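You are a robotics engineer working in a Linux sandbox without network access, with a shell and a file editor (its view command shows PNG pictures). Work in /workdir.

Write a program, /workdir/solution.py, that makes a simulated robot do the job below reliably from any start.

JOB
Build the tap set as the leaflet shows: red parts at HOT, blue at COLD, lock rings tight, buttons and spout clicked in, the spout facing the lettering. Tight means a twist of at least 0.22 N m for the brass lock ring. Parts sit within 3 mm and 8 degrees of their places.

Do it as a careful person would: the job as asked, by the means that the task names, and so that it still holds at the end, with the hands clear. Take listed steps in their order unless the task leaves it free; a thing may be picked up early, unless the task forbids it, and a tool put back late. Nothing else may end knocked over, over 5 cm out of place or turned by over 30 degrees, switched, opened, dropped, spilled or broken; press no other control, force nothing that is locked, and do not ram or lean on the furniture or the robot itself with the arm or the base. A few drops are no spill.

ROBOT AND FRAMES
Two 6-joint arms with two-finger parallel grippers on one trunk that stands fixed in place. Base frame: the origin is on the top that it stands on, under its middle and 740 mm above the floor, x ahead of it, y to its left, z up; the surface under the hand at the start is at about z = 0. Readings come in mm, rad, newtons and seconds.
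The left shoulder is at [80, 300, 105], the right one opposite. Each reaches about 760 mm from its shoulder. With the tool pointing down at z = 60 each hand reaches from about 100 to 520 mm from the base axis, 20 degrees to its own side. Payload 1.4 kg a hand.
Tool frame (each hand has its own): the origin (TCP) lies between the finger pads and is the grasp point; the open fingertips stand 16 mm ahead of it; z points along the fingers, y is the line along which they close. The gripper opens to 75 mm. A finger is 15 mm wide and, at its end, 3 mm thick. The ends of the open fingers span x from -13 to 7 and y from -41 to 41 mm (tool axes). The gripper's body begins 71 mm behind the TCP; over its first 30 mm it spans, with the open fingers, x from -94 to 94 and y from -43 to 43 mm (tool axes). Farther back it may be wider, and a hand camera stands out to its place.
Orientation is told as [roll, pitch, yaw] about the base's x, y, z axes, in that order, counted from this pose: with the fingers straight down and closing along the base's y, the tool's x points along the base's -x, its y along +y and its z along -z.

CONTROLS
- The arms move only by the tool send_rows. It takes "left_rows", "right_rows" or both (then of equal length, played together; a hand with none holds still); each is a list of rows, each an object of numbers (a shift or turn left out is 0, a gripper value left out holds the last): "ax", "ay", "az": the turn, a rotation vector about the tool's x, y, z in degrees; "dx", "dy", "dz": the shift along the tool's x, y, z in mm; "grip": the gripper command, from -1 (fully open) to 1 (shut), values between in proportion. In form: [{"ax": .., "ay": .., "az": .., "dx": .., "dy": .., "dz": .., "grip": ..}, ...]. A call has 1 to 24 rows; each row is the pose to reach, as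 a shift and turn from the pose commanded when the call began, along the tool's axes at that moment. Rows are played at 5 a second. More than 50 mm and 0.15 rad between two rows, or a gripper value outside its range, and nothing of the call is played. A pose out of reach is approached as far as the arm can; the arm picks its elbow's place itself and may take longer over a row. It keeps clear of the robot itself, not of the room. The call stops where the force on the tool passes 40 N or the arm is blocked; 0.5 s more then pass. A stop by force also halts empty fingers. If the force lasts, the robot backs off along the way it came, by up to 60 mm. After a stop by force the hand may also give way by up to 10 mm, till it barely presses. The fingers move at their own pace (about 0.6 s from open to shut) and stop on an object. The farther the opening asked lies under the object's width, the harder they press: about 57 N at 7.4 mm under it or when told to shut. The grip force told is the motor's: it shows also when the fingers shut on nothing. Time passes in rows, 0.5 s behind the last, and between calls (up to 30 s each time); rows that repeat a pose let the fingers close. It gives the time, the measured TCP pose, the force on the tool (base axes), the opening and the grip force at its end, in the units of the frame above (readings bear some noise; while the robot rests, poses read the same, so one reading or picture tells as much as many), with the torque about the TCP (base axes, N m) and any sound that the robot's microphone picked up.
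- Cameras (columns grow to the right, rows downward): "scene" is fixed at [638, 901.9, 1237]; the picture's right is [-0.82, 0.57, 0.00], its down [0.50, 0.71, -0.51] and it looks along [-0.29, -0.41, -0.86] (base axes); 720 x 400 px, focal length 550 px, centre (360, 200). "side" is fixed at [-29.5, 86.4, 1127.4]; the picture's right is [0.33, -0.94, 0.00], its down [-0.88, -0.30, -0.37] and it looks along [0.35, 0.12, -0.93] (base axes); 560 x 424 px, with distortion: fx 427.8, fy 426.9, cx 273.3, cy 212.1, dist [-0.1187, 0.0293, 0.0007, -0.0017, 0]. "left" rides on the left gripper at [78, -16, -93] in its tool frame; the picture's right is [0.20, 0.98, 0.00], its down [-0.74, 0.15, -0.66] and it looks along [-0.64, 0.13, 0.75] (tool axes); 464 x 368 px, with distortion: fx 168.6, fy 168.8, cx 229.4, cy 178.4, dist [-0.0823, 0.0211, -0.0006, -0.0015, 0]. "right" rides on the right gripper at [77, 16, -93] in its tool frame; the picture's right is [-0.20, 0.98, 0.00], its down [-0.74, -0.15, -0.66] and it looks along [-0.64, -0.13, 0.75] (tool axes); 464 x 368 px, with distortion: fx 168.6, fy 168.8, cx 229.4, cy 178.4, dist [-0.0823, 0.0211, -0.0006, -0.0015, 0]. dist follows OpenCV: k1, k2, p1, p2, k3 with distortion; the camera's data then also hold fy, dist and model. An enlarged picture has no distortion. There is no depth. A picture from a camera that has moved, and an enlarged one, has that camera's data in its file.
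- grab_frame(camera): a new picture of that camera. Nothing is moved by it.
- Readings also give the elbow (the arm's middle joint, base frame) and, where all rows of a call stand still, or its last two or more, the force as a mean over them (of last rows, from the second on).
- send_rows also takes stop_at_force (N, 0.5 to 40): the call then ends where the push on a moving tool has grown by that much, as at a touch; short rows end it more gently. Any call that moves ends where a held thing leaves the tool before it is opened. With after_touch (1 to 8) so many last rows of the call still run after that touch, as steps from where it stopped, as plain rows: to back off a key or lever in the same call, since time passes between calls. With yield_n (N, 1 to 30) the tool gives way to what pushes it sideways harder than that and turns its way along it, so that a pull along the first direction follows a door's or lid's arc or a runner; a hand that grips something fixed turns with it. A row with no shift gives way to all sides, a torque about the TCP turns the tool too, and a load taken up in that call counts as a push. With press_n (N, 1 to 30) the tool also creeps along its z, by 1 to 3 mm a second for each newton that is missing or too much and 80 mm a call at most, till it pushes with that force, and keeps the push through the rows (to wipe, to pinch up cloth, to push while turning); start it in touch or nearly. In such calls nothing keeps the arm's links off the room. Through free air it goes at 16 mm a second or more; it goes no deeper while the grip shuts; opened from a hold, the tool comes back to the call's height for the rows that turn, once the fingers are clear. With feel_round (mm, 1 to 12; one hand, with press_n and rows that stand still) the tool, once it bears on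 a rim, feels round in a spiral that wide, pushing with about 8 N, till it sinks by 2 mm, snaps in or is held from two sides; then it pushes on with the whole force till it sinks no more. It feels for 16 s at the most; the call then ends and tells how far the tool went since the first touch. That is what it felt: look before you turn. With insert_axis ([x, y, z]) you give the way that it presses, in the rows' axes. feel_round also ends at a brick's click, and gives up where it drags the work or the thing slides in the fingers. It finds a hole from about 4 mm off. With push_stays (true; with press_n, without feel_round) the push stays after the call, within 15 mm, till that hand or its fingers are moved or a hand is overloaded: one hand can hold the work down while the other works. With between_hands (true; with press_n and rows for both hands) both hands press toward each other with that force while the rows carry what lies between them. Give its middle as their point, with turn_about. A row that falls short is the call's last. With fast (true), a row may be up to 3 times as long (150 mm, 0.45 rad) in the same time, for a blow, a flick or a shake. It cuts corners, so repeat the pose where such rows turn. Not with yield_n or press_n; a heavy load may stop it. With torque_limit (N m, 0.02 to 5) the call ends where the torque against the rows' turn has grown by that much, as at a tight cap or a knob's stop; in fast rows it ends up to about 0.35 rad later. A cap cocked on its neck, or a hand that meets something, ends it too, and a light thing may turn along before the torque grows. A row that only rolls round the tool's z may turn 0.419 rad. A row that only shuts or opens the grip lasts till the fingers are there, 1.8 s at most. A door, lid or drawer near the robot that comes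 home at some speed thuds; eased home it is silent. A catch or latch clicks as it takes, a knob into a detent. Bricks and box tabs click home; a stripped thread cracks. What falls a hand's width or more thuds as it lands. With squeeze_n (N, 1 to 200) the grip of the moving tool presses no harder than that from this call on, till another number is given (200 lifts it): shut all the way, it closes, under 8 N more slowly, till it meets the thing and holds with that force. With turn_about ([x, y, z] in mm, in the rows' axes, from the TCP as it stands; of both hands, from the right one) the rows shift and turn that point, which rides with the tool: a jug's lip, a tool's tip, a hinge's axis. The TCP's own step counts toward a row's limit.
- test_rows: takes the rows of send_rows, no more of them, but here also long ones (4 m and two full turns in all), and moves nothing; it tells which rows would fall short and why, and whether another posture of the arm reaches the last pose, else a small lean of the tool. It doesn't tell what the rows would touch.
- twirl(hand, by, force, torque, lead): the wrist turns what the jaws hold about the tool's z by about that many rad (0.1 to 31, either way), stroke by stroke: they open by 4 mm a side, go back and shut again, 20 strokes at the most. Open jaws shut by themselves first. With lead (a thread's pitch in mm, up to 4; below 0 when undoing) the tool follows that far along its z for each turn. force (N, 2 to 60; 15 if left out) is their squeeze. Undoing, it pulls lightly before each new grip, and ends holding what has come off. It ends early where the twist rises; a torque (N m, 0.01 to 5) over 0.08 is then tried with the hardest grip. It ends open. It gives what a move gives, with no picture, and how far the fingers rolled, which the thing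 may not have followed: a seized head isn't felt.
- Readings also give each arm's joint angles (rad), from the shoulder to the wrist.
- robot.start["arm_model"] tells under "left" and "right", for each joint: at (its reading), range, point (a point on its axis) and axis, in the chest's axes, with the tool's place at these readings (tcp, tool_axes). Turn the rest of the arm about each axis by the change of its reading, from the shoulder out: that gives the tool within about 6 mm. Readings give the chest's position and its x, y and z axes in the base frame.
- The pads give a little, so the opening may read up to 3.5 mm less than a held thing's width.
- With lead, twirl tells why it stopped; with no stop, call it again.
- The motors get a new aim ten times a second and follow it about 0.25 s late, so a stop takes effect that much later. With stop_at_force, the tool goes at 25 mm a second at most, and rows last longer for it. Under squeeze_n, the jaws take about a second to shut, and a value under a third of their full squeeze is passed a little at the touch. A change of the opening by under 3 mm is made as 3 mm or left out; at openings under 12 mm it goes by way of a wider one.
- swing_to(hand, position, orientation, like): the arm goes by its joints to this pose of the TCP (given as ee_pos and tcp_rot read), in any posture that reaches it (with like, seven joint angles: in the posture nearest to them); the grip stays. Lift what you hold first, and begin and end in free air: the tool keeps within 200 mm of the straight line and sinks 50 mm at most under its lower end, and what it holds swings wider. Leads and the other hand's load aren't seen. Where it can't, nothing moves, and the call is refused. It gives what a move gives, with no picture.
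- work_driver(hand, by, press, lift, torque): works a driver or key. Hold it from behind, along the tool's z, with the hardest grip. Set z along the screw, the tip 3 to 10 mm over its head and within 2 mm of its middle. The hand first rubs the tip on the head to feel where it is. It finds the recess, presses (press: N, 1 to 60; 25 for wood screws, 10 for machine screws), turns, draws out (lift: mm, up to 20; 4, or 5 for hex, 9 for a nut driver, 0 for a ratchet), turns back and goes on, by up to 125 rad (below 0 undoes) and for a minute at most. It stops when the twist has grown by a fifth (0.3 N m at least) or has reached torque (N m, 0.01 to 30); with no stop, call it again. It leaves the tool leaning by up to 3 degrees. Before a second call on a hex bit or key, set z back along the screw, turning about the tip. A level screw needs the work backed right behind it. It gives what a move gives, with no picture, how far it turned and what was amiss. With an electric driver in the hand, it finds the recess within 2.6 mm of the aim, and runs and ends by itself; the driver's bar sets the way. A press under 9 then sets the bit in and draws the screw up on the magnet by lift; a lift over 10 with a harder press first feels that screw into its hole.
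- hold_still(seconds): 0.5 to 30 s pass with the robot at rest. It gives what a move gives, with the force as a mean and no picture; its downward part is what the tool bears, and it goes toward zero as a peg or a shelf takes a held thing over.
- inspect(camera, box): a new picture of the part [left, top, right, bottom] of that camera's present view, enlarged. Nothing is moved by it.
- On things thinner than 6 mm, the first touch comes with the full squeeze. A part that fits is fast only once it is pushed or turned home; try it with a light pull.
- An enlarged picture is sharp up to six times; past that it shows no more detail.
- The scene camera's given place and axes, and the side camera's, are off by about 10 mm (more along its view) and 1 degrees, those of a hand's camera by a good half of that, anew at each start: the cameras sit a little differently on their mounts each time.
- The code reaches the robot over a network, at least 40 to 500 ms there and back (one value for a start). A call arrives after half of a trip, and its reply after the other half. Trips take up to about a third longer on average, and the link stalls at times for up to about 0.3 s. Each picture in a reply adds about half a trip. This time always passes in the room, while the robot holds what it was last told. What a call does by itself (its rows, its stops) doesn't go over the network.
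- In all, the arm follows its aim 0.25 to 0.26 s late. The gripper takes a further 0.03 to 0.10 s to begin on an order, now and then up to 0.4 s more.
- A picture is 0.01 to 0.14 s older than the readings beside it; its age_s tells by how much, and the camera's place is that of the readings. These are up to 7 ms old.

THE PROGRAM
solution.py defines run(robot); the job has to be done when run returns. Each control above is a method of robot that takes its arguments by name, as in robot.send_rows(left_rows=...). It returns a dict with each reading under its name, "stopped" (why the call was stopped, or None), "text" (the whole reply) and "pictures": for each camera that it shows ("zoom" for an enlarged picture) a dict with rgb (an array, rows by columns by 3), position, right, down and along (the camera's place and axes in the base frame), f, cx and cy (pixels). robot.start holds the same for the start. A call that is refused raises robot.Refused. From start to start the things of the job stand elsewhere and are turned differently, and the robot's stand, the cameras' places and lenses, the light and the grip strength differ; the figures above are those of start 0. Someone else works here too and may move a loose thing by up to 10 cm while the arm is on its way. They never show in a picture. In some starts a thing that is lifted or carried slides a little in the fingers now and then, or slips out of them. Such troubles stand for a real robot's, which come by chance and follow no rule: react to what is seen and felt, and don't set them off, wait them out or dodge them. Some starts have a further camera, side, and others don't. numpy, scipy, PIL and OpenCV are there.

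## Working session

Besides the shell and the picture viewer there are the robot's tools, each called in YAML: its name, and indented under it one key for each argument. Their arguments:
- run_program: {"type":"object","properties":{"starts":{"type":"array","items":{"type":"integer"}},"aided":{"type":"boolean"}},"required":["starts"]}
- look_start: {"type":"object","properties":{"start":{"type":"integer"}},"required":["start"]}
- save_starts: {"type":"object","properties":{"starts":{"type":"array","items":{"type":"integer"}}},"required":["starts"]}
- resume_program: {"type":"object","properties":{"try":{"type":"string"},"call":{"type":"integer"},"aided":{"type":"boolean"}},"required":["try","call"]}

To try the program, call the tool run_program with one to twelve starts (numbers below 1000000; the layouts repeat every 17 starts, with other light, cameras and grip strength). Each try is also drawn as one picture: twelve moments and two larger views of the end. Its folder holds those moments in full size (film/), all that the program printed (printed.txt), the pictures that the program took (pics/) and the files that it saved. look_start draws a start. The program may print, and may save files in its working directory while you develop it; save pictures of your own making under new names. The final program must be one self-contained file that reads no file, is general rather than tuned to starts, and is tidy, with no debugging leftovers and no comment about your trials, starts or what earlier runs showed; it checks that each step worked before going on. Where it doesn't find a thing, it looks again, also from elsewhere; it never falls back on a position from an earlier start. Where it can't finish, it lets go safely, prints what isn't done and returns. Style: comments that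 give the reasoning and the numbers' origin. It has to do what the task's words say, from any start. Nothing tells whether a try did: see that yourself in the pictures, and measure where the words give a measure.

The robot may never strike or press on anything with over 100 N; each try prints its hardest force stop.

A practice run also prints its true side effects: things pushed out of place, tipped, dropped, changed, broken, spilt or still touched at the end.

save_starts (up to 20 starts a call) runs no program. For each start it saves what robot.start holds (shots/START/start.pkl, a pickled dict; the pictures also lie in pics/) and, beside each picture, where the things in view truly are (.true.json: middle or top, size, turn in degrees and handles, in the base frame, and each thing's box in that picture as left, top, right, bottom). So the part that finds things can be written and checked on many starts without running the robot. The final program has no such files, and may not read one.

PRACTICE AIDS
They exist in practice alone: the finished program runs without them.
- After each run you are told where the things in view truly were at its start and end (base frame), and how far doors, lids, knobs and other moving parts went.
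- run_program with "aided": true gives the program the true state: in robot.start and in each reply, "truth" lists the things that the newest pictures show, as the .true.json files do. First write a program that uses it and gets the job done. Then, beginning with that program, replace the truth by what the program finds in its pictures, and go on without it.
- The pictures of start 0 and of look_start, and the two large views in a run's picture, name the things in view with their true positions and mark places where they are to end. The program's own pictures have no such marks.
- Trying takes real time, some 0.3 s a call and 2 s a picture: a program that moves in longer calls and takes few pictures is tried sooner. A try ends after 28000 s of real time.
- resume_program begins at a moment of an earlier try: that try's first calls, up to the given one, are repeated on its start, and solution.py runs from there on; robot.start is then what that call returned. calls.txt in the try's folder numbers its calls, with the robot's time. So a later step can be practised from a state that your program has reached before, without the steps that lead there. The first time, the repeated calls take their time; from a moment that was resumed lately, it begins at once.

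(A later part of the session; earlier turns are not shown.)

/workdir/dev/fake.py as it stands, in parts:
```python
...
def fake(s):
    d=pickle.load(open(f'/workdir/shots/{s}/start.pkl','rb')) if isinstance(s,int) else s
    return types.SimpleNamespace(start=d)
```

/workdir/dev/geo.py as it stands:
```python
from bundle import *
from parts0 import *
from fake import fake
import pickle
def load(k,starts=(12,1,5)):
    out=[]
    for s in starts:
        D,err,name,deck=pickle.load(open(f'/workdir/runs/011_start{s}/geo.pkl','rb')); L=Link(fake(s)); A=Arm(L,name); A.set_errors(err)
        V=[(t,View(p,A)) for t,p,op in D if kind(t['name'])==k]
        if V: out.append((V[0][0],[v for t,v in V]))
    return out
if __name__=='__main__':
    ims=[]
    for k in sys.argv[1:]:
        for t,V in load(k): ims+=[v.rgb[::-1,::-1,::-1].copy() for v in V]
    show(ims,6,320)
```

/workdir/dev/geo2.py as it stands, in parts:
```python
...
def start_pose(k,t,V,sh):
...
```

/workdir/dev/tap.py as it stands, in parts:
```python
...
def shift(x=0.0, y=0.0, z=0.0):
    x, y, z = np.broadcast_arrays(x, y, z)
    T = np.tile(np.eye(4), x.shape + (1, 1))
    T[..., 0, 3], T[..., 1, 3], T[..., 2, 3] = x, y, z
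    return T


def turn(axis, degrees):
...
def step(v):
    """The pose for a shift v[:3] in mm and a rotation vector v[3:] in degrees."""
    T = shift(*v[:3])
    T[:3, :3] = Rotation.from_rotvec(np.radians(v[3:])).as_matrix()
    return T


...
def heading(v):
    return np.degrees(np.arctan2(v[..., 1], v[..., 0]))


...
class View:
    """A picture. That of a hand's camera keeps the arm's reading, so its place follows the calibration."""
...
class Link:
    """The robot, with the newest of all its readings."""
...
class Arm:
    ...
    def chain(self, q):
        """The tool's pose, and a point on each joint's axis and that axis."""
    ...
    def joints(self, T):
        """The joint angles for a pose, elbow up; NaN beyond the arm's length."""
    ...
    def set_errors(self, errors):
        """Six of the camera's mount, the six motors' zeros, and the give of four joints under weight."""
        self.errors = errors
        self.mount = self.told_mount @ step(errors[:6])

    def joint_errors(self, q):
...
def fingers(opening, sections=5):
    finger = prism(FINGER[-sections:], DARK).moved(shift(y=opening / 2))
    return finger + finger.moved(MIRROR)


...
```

View /workdir/view/a.png

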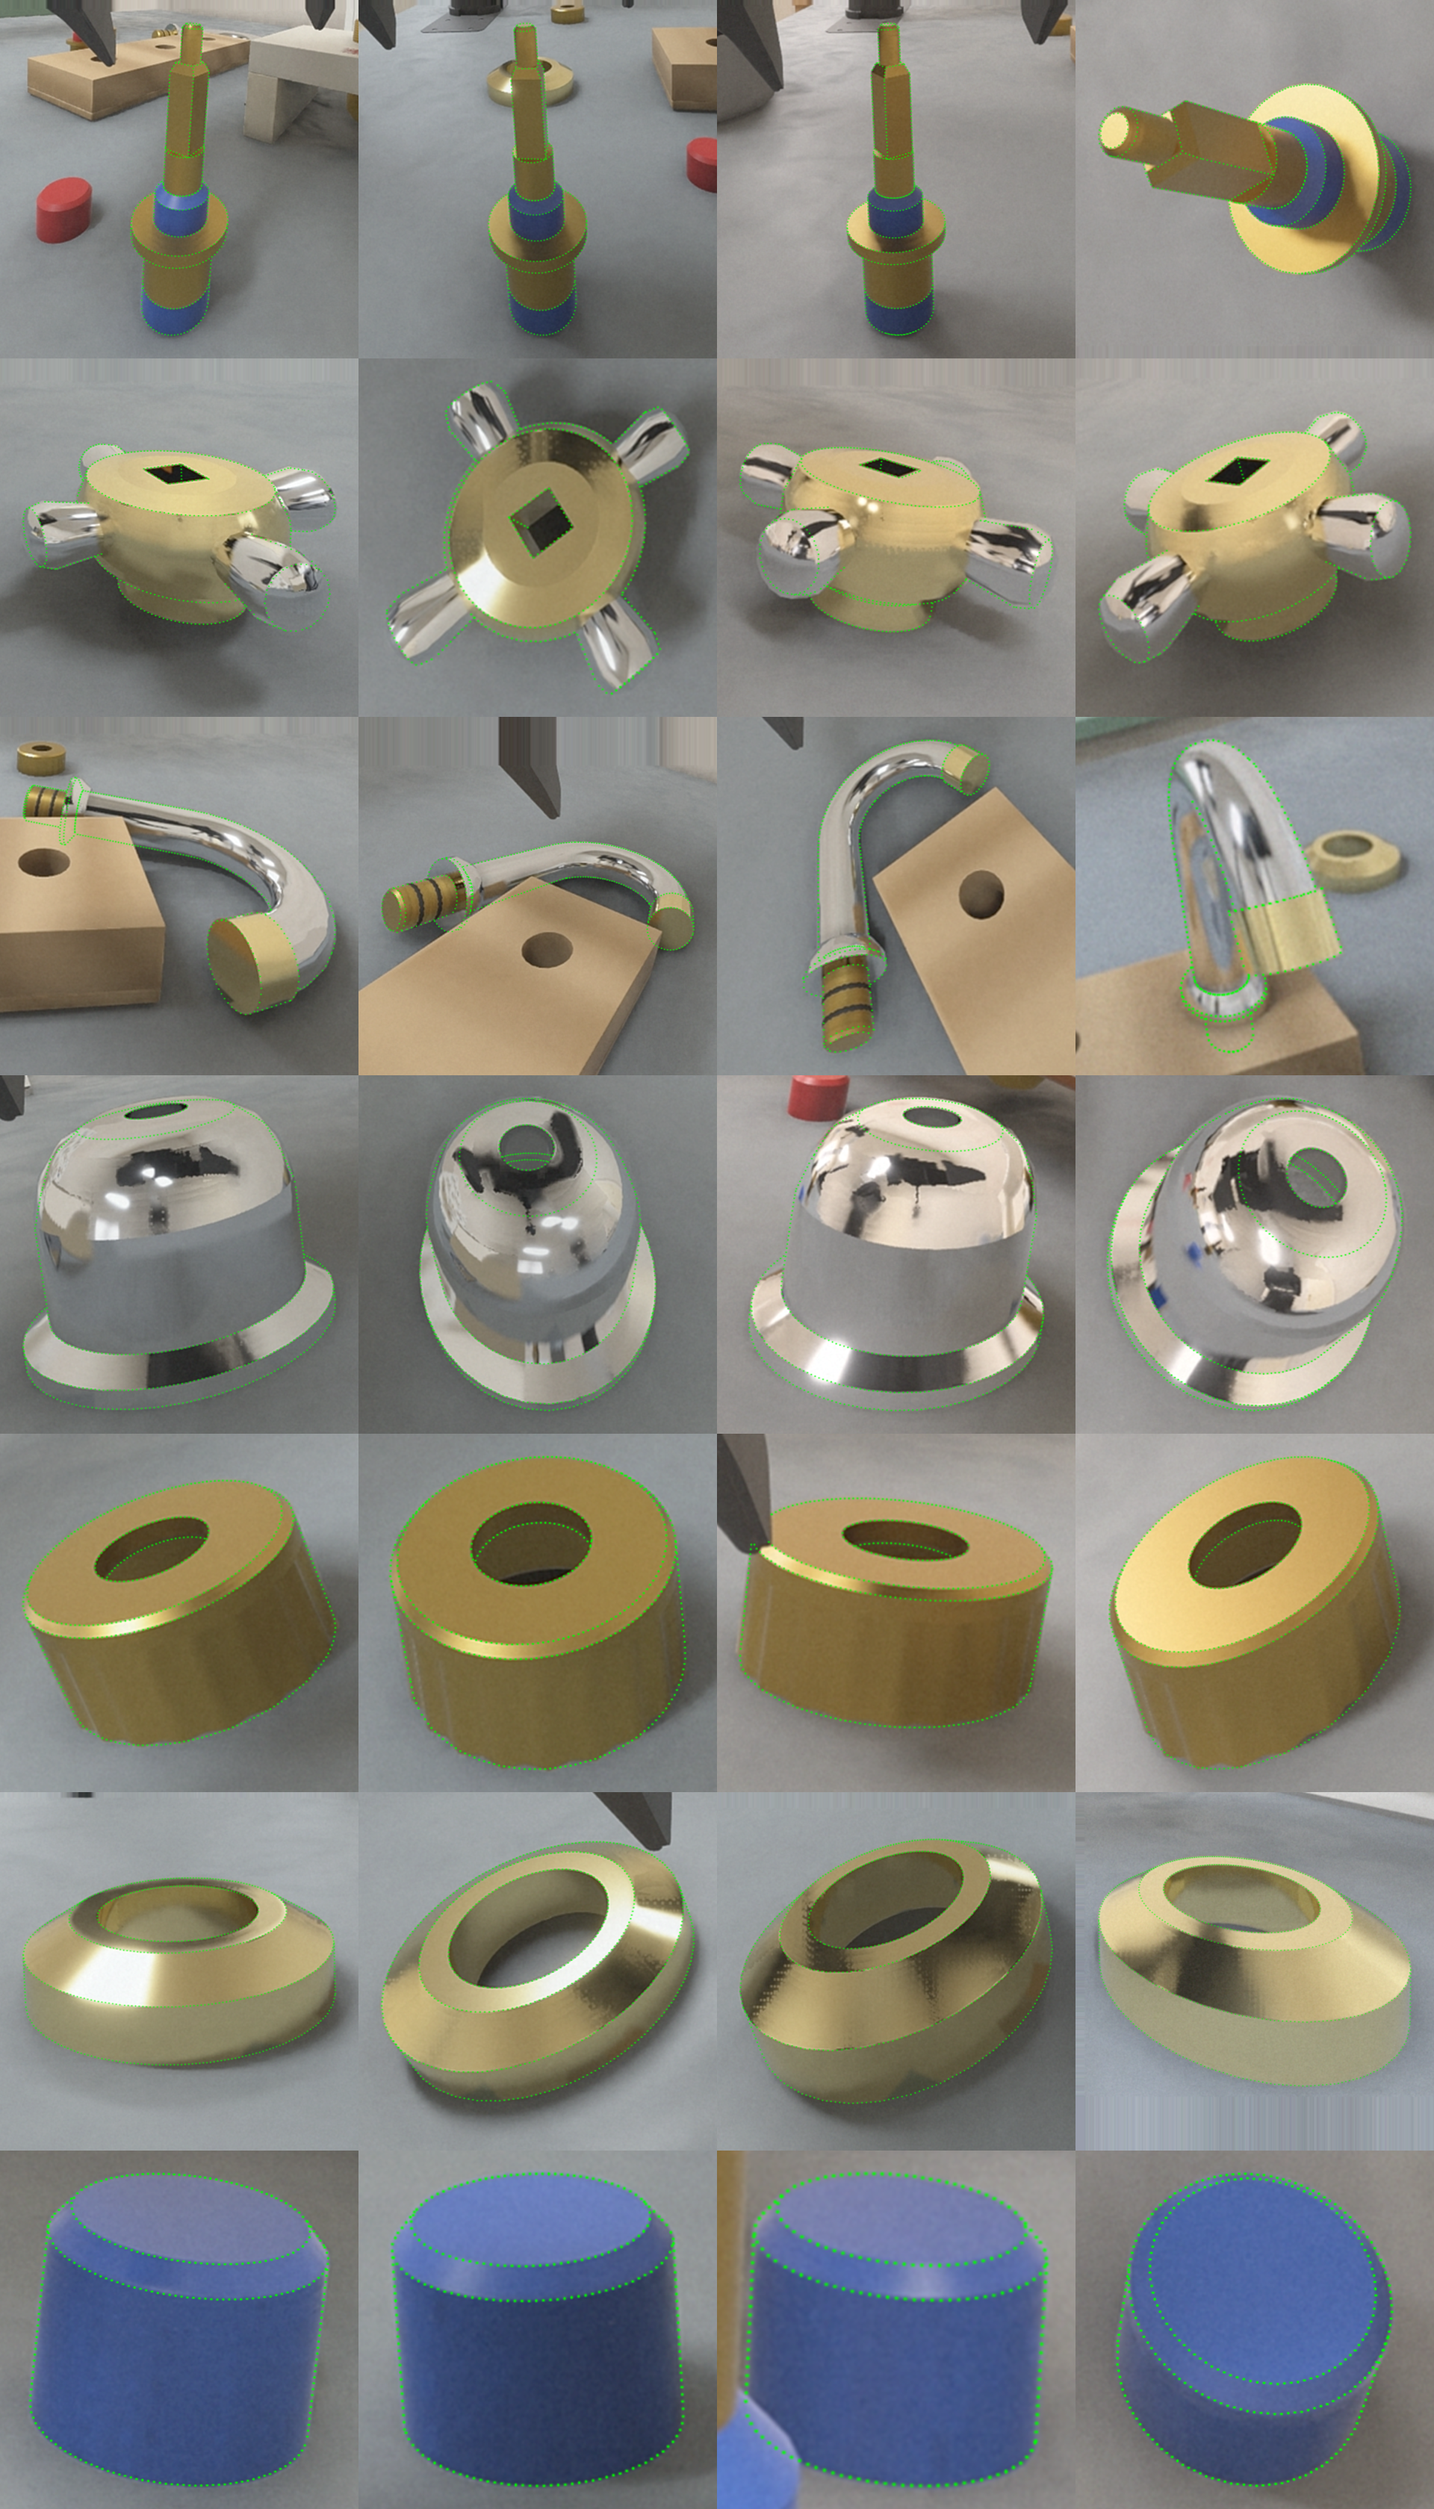

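```bash
cd /workdir/dev; cp dims.json.new dims.json; cat > lm.py <<'E'
from geo2 import *
import glob
out={}
for s in (12,1,5):
    D,err,name,deck=pickle.load(open(f'/workdir/runs/011_start{s}/geo.pkl','rb')); L=Link(fake(s)); A=Arm(L,name); A.set_errors(err); S=[]
    for k in ('valve','bell','ring','collar','button','handle'):
        sh=BUILD[k](P[k])
        for t,V in load(k,[s]):
            T=start_pose(k,t,V,sh)
            for v in V:
                f=Fit(sh,T,[v],[2,2,2,.4,.4,2],(1,.7,.5,.3,.2)); S.append((k,v.read,inv(v.pose)@f.pose,f.information,np.r_[t['centre'][:2],0]))
    fs=sorted(glob.glob(f'/workdir/runs/011_start{s}/pics/*_zoom.json')); V=[]
    for f in fs:
        j=json.load(open(f)); j['rgb']=cv2.imread(f[:-4]+'png')[...,::-1].copy(); V.append(View(j,A))
    fv=V[0 if name=='left' else 1]; tips=fingers(round(A.opening,1),4); ff=Fit(tips,fv.hand,[fv],[4,4,4,.7,.7,.7],past_hand=False); fing=inv(fv.pose)@ff.pose
    V=V[2:len(V)-len(D)]
    for a,b in zip(V[::2],V[1::2]):
        f=Fit(DECK,deck,[a,b],[5,5,5,2,2,2],(2,1,.5,.3,.2)); S.append(('deck',a.read,inv(a.pose)@f.pose,f.information,None))
    out[s]=(S,fing,err,name,deck); print(s,len(S))
pickle.dump(out,open('lm.pkl','wb'))
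E
python3 lm.py; cat > lm2.py <<'E'
from geo2 import *
out=pickle.load(open('lm.pkl','rb'))
def run(s,terms,show=False):
    S,fing,err,name,deck=out[s]; A=Arm(Link(fake(s)),name); reads=np.array([x[1] for x in S]); Q=A.joints(reads); seen=np.array([x[2] for x in S]); isd=np.array([x[0]=='deck' for x in S])
    W=np.array([np.linalg.cholesky(inv(inv(x[3]+.01*np.eye(6))*6+np.diag([.25,.25,.25,.1,.1,.1] if x[0]=='deck' else [.3,.3,.3,.3,.3,1000])**2)).T for x in S])
    A.set_errors(np.r_[np.zeros(12),1,1,1,1]); TAU=A.joint_errors(Q); base0=A.base.copy(); l0=list(A.links); w0=A.wrist.copy()
    sizes=dict(mount=[5,5,8,.6,.6,.6],off=[2,2,2,4,4,4],flex=[.3,.3,1,1],bxy=[8,8],bz=[5],btilt=[1,1],links=[3,3,3],gain=[1]*6,tool=[3,3,3],H=[2],sin=[.5]*12,lash=[.3]*6,trot=[3,3,3])
    sig=np.concatenate([[100]*3]+[sizes[t] for t in terms]); DQ=np.sign(np.diff(Q,axis=0,prepend=Q[:1]))
    def f(x):
        p={t:np.zeros(len(v)) for t,v in sizes.items()}; i=3
        for t in terms: p[t]=x[i:i+len(sizes[t])]; i+=len(sizes[t])
        A.links=l0+p['links']; q=Q+p['off']+TAU*np.r_[0,p['flex'],0]+(Q-Q.mean(0))*p['gain']/100+np.sin(np.radians(Q))*p['sin'][:6]+np.cos(np.radians(Q))*p['sin'][6:]+DQ*p['lash']
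        B=shift(*base0[:2],0)@step(np.r_[p['bxy'],p['bz'],p['btilt'],0])@shift(*-base0[:2],0); mount=A.told_mount@step(p['mount'])
        X=B@A.chain(q)[0]@step(np.r_[p['tool'],p['trot']])@mount@seen; dk=shift(x[0]+deck[0,3],x[1]+deck[1,3],55+p['H'][0])@turn('z',x[2]+heading(deck[:,0]))
        G=np.array([dk if e[0]=='deck' else shift(*e[4])@turn('z',heading(T[:,0])) for e,T in zip(S,X)]); f.r=gap(X,G); f.p=p
        return np.r_[(W@f.r[...,None]).ravel(),gap(mount@fing,np.eye(4))/[.3,.3,.3,.4,.4,.4],x/sig]
    r=least_squares(f,np.zeros(len(sig)),loss='soft_l1',f_scale=2); f(r.x)
    print(s,' '.join(terms[2:]).ljust(34),round(r.cost),'parts',f.r[~isd,:3].std(0),'deck',f.r[isd].std(0))
    if show:
        print('     ',{t:np.round(f.p[t],2).tolist() for t in terms},r.x[:3])
        print('      z by kind',{k:round(float(np.mean([-e[2] for e,x in zip(f.r,S) if x[0]==k])),2) for k in dict.fromkeys(x[0] for x in S)})
if __name__=='__main__':
  for s in out:
    for extra in ('','flex','bxy','bxy bz btilt','bxy bz btilt flex','bxy bz btilt flex links','bxy bz btilt flex gain','bxy bz btilt flex tool','bxy bz btilt flex trot','bxy bz btilt flex H'):
        run(s,['mount','off']+extra.split(),extra.endswith(('flex','links','gain')) and 'bz' in extra)
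E
python3 lm2.py
```

```text
12 43
1 36
5 43
12                                    657 parts [1.28 2.31 0.99] deck [0.52 1.04 0.31 0.15 0.14 0.13]
12 flex                               473 parts [1.09 1.89 1.12] deck [0.43 0.83 0.35 0.1  0.07 0.11]
12 bxy                                447 parts [0.97 1.36 1.05] deck [0.47 0.94 0.3  0.18 0.12 0.13]
12 bxy bz btilt                       280 parts [0.91 1.24 0.95] deck [0.31 0.85 0.33 0.15 0.1  0.13]
12 bxy bz btilt flex                  212 parts [0.82 0.94 0.89] deck [0.23 0.76 0.39 0.14 0.07 0.13]
      {'mount': [-4.19, -1.22, 10.31, 0.36, 0.02, 0.49], 'off': [0.11, -0.2, 0.4, 0.18, 0.76, 4.05], 'bxy': [2.23, -1.09], 'bz': [-4.84], 'btilt': [0.01, -0.68], 'flex': [0.07, -0.06, 0.23, -0.57]} [3.05 0.23 0.26]
      z by kind {'valve': -0.12, 'bell': -0.52, 'ring': -1.69, 'collar': 0.7, 'button': -0.5, 'handle': 0.68, 'deck': 0.23}
12 bxy bz btilt flex links            203 parts [0.83 0.9  0.84] deck [0.21 0.76 0.38 0.14 0.07 0.12]
      {'mount': [-4.2, -1.33, 10.36, 0.33, 0.02, 0.49], 'off': [0.11, 0.37, 0.08, 0.14, 0.76, 4.07], 'bxy': [2.27, -1.07], 'bz': [-4.66], 'btilt': [0.03, -0.78], 'flex': [0.03, -0.04, 0.18, -0.44], 'links': [-0.65, -0.94, -0.72]} [3.29 0.4  0.25]
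      z by kind {'valve': -0.13, 'bell': -0.42, 'ring': -1.46, 'collar': 0.75, 'button': -0.25, 'handle': 0.73, 'deck': 0.03}
12 bxy bz btilt flex gain             196 parts [0.83 0.84 0.7 ] deck [0.27 0.74 0.37 0.14 0.07 0.12]
      {'mount': [-4.24, -1.53, 10.54, 0.32, 0.03, 0.52], 'off': [0.11, 1.68, -0.82, 0.08, 0.75, 4.06], 'bxy': [2.03, -1.1], 'bz': [-3.78], 'btilt': [0.02, -0.79], 'flex': [-0.23, 0.22, 0.13, -0.05], 'gain': [-0.06, 3.32, -0.22, -0.06, 0.3, -0.01]} [3.13 0.4  0.25]
      z by kind {'valve': -0.17, 'bell': -0.45, 'ring': -1.0, 'collar': 0.51, 'button': -0.3, 'handle': 0.75, 'deck': 0.11}
12 bxy bz btilt flex tool             206 parts [0.81 0.96 0.92] deck [0.24 0.75 0.36 0.13 0.04 0.12]
12 bxy bz btilt flex trot             210 parts [0.82 0.93 0.89] deck [0.23 0.76 0.4  0.14 0.07 0.13]
12 bxy bz btilt flex H                209 parts [0.83 0.93 0.89] deck [0.24 0.74 0.37 0.14 0.07 0.12]
1                                    471 parts [1.59 1.42 1.41] deck [0.28 0.94 0.57 0.25 0.08 0.19]
1 flex                               358 parts [1.47 1.13 1.46] deck [0.45 0.52 0.36 0.15 0.07 0.15]
1 bxy                                416 parts [1.45 0.88 1.4 ] deck [0.3  0.88 0.59 0.3  0.07 0.19]
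1 bxy bz btilt                       226 parts [1.41 0.96 0.8 ] deck [0.32 0.55 0.27 0.11 0.08 0.1 ]
1 bxy bz btilt flex                  177 parts [1.3  0.77 0.7 ] deck [0.45 0.35 0.31 0.11 0.08 0.09]
      {'mount': [-0.28, 8.13, -14.17, 0.48, 0.22, -0.08], 'off': [-0.2, 0.39, 0.26, -0.54, -0.62, 0.36], 'bxy': [1.03, -0.9], 'bz': [-4.02], 'btilt': [0.09, -1.12], 'flex': [0.05, -0.01, 0.28, -0.43]} [ 0.38 -0.44  0.05]
      z by kind {'valve': 0.04, 'bell': -0.36, 'ring': -0.75, 'button': -0.5, 'handle': 0.68, 'deck': 0.26}
1 bxy bz btilt flex links            165 parts [1.3  0.73 0.55] deck [0.39 0.36 0.33 0.12 0.09 0.09]
      {'mount': [-0.27, 8.19, -14.23, 0.49, 0.24, -0.13], 'off': [-0.23, 0.74, -0.33, -0.55, -0.64, 0.37], 'bxy': [1.15, -0.86], 'bz': [-3.54], 'btilt': [0.11, -1.26], 'flex': [0.03, 0.06, 0.31, -0.37], 'links': [-0.3, -1.44, 0.88]} [ 0.3  -0.44  0.07]
      z by kind {'valve': 0.08, 'bell': -0.18, 'ring': -0.56, 'button': -0.24, 'handle': 0.62, 'deck': -0.04}
1 bxy bz btilt flex gain             165 parts [1.27 0.72 0.59] deck [0.38 0.37 0.34 0.12 0.08 0.12]
      {'mount': [-0.4, 8.05, -14.28, 0.52, 0.25, -0.06], 'off': [-0.19, 0.9, -0.01, -1.11, -0.6, 0.3], 'bxy': [0.49, -0.89], 'bz': [-2.26], 'btilt': [0.1, -1.24], 'flex': [-0.04, 0.12, 0.35, -0.33], 'gain': [-0.2, 0.78, -0.21, 0.36, 0.14, -0.24]} [ 0.28 -0.27  0.13]
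      z by kind {'valve': -0.03, 'bell': -0.24, 'ring': -0.58, 'button': -0.37, 'handle': 0.63, 'deck': 0.11}
1 bxy bz btilt flex tool             173 parts [1.29 0.76 0.7 ] deck [0.45 0.35 0.3  0.09 0.07 0.1 ]
1 bxy bz btilt flex trot             175 parts [1.3  0.77 0.69] deck [0.45 0.35 0.31 0.12 0.08 0.09]
1 bxy bz btilt flex H                174 parts [1.3  0.75 0.66] deck [0.49 0.34 0.31 0.12 0.08 0.09]
5                                    1414 parts [4.47 3.43 1.35] deck [0.79 1.5  0.45 0.15 0.1  0.16]
5 flex                               1284 parts [4.12 3.4  1.35] deck [0.58 1.55 0.56 0.21 0.1  0.15]
5 bxy                                542 parts [1.19 1.13 1.56] deck [0.66 0.94 0.4  0.19 0.12 0.17]
5 bxy bz btilt                       290 parts [1.16 0.88 1.03] deck [0.25 0.76 0.35 0.11 0.09 0.17]
5 bxy bz btilt flex                  234 parts [0.96 0.89 0.9 ] deck [0.25 0.78 0.28 0.08 0.07 0.17]
      {'mount': [-0.47, -0.57, 4.48, 0.0, 0.0, 0.13], 'off': [-0.58, 0.08, 0.0, 0.85, -1.67, 1.91], 'bxy': [6.35, -2.44], 'bz': [-4.24], 'btilt': [-0.02, -0.81], 'flex': [0.05, 0.07, 0.18, -0.18]} [ 7.09 -4.85 -0.52]
      z by kind {'valve': -0.54, 'bell': -0.18, 'ring': -0.45, 'collar': 0.36, 'button': -0.62, 'handle': 1.57, 'deck': -0.02}
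5 bxy bz btilt flex links            229 parts [0.99 0.88 0.87] deck [0.28 0.75 0.32 0.08 0.04 0.17]
      {'mount': [-0.48, -0.51, 4.34, -0.0, 0.02, 0.12], 'off': [-0.58, -0.05, -0.23, 0.9, -1.67, 1.9], 'bxy': [6.33, -2.45], 'bz': [-2.57], 'btilt': [-0.01, -0.83], 'flex': [0.06, 0.12, 0.37, -0.27], 'links': [0.18, 0.08, 2.41]} [ 6.86 -4.88 -0.49]
      z by kind {'valve': -0.62, 'bell': -0.19, 'ring': -0.43, 'collar': 0.35, 'button': -0.67, 'handle': 1.42, 'deck': 0.02}
5 bxy bz btilt flex gain             228 parts [0.95 0.9  0.88] deck [0.29 0.74 0.34 0.07 0.07 0.17]
      {'mount': [-0.47, -0.54, 4.42, 0.02, 0.01, 0.12], 'off': [-0.57, -0.0, 0.11, 0.52, -1.67, 1.9], 'bxy': [6.71, -2.43], 'bz': [-3.28], 'btilt': [-0.01, -0.84], 'flex': [0.05, 0.11, 0.36, 0.25], 'gain': [0.1, 0.09, 0.12, 0.65, 0.47, -0.05]} [ 6.88 -4.87 -0.5 ]
      z by kind {'valve': -0.63, 'bell': -0.18, 'ring': -0.44, 'collar': 0.36, 'button': -0.72, 'handle': 1.37, 'deck': 0.01}
5 bxy bz btilt flex tool             231 parts [0.98 0.88 0.89] deck [0.25 0.78 0.27 0.07 0.05 0.17]
5 bxy bz btilt flex trot             233 parts [0.95 0.89 0.9 ] deck [0.24 0.78 0.28 0.08 0.07 0.17]
5 bxy bz btilt flex H                234 parts [0.96 0.89 0.9 ] deck [0.24 0.78 0.28 0.08 0.07 0.17]
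```

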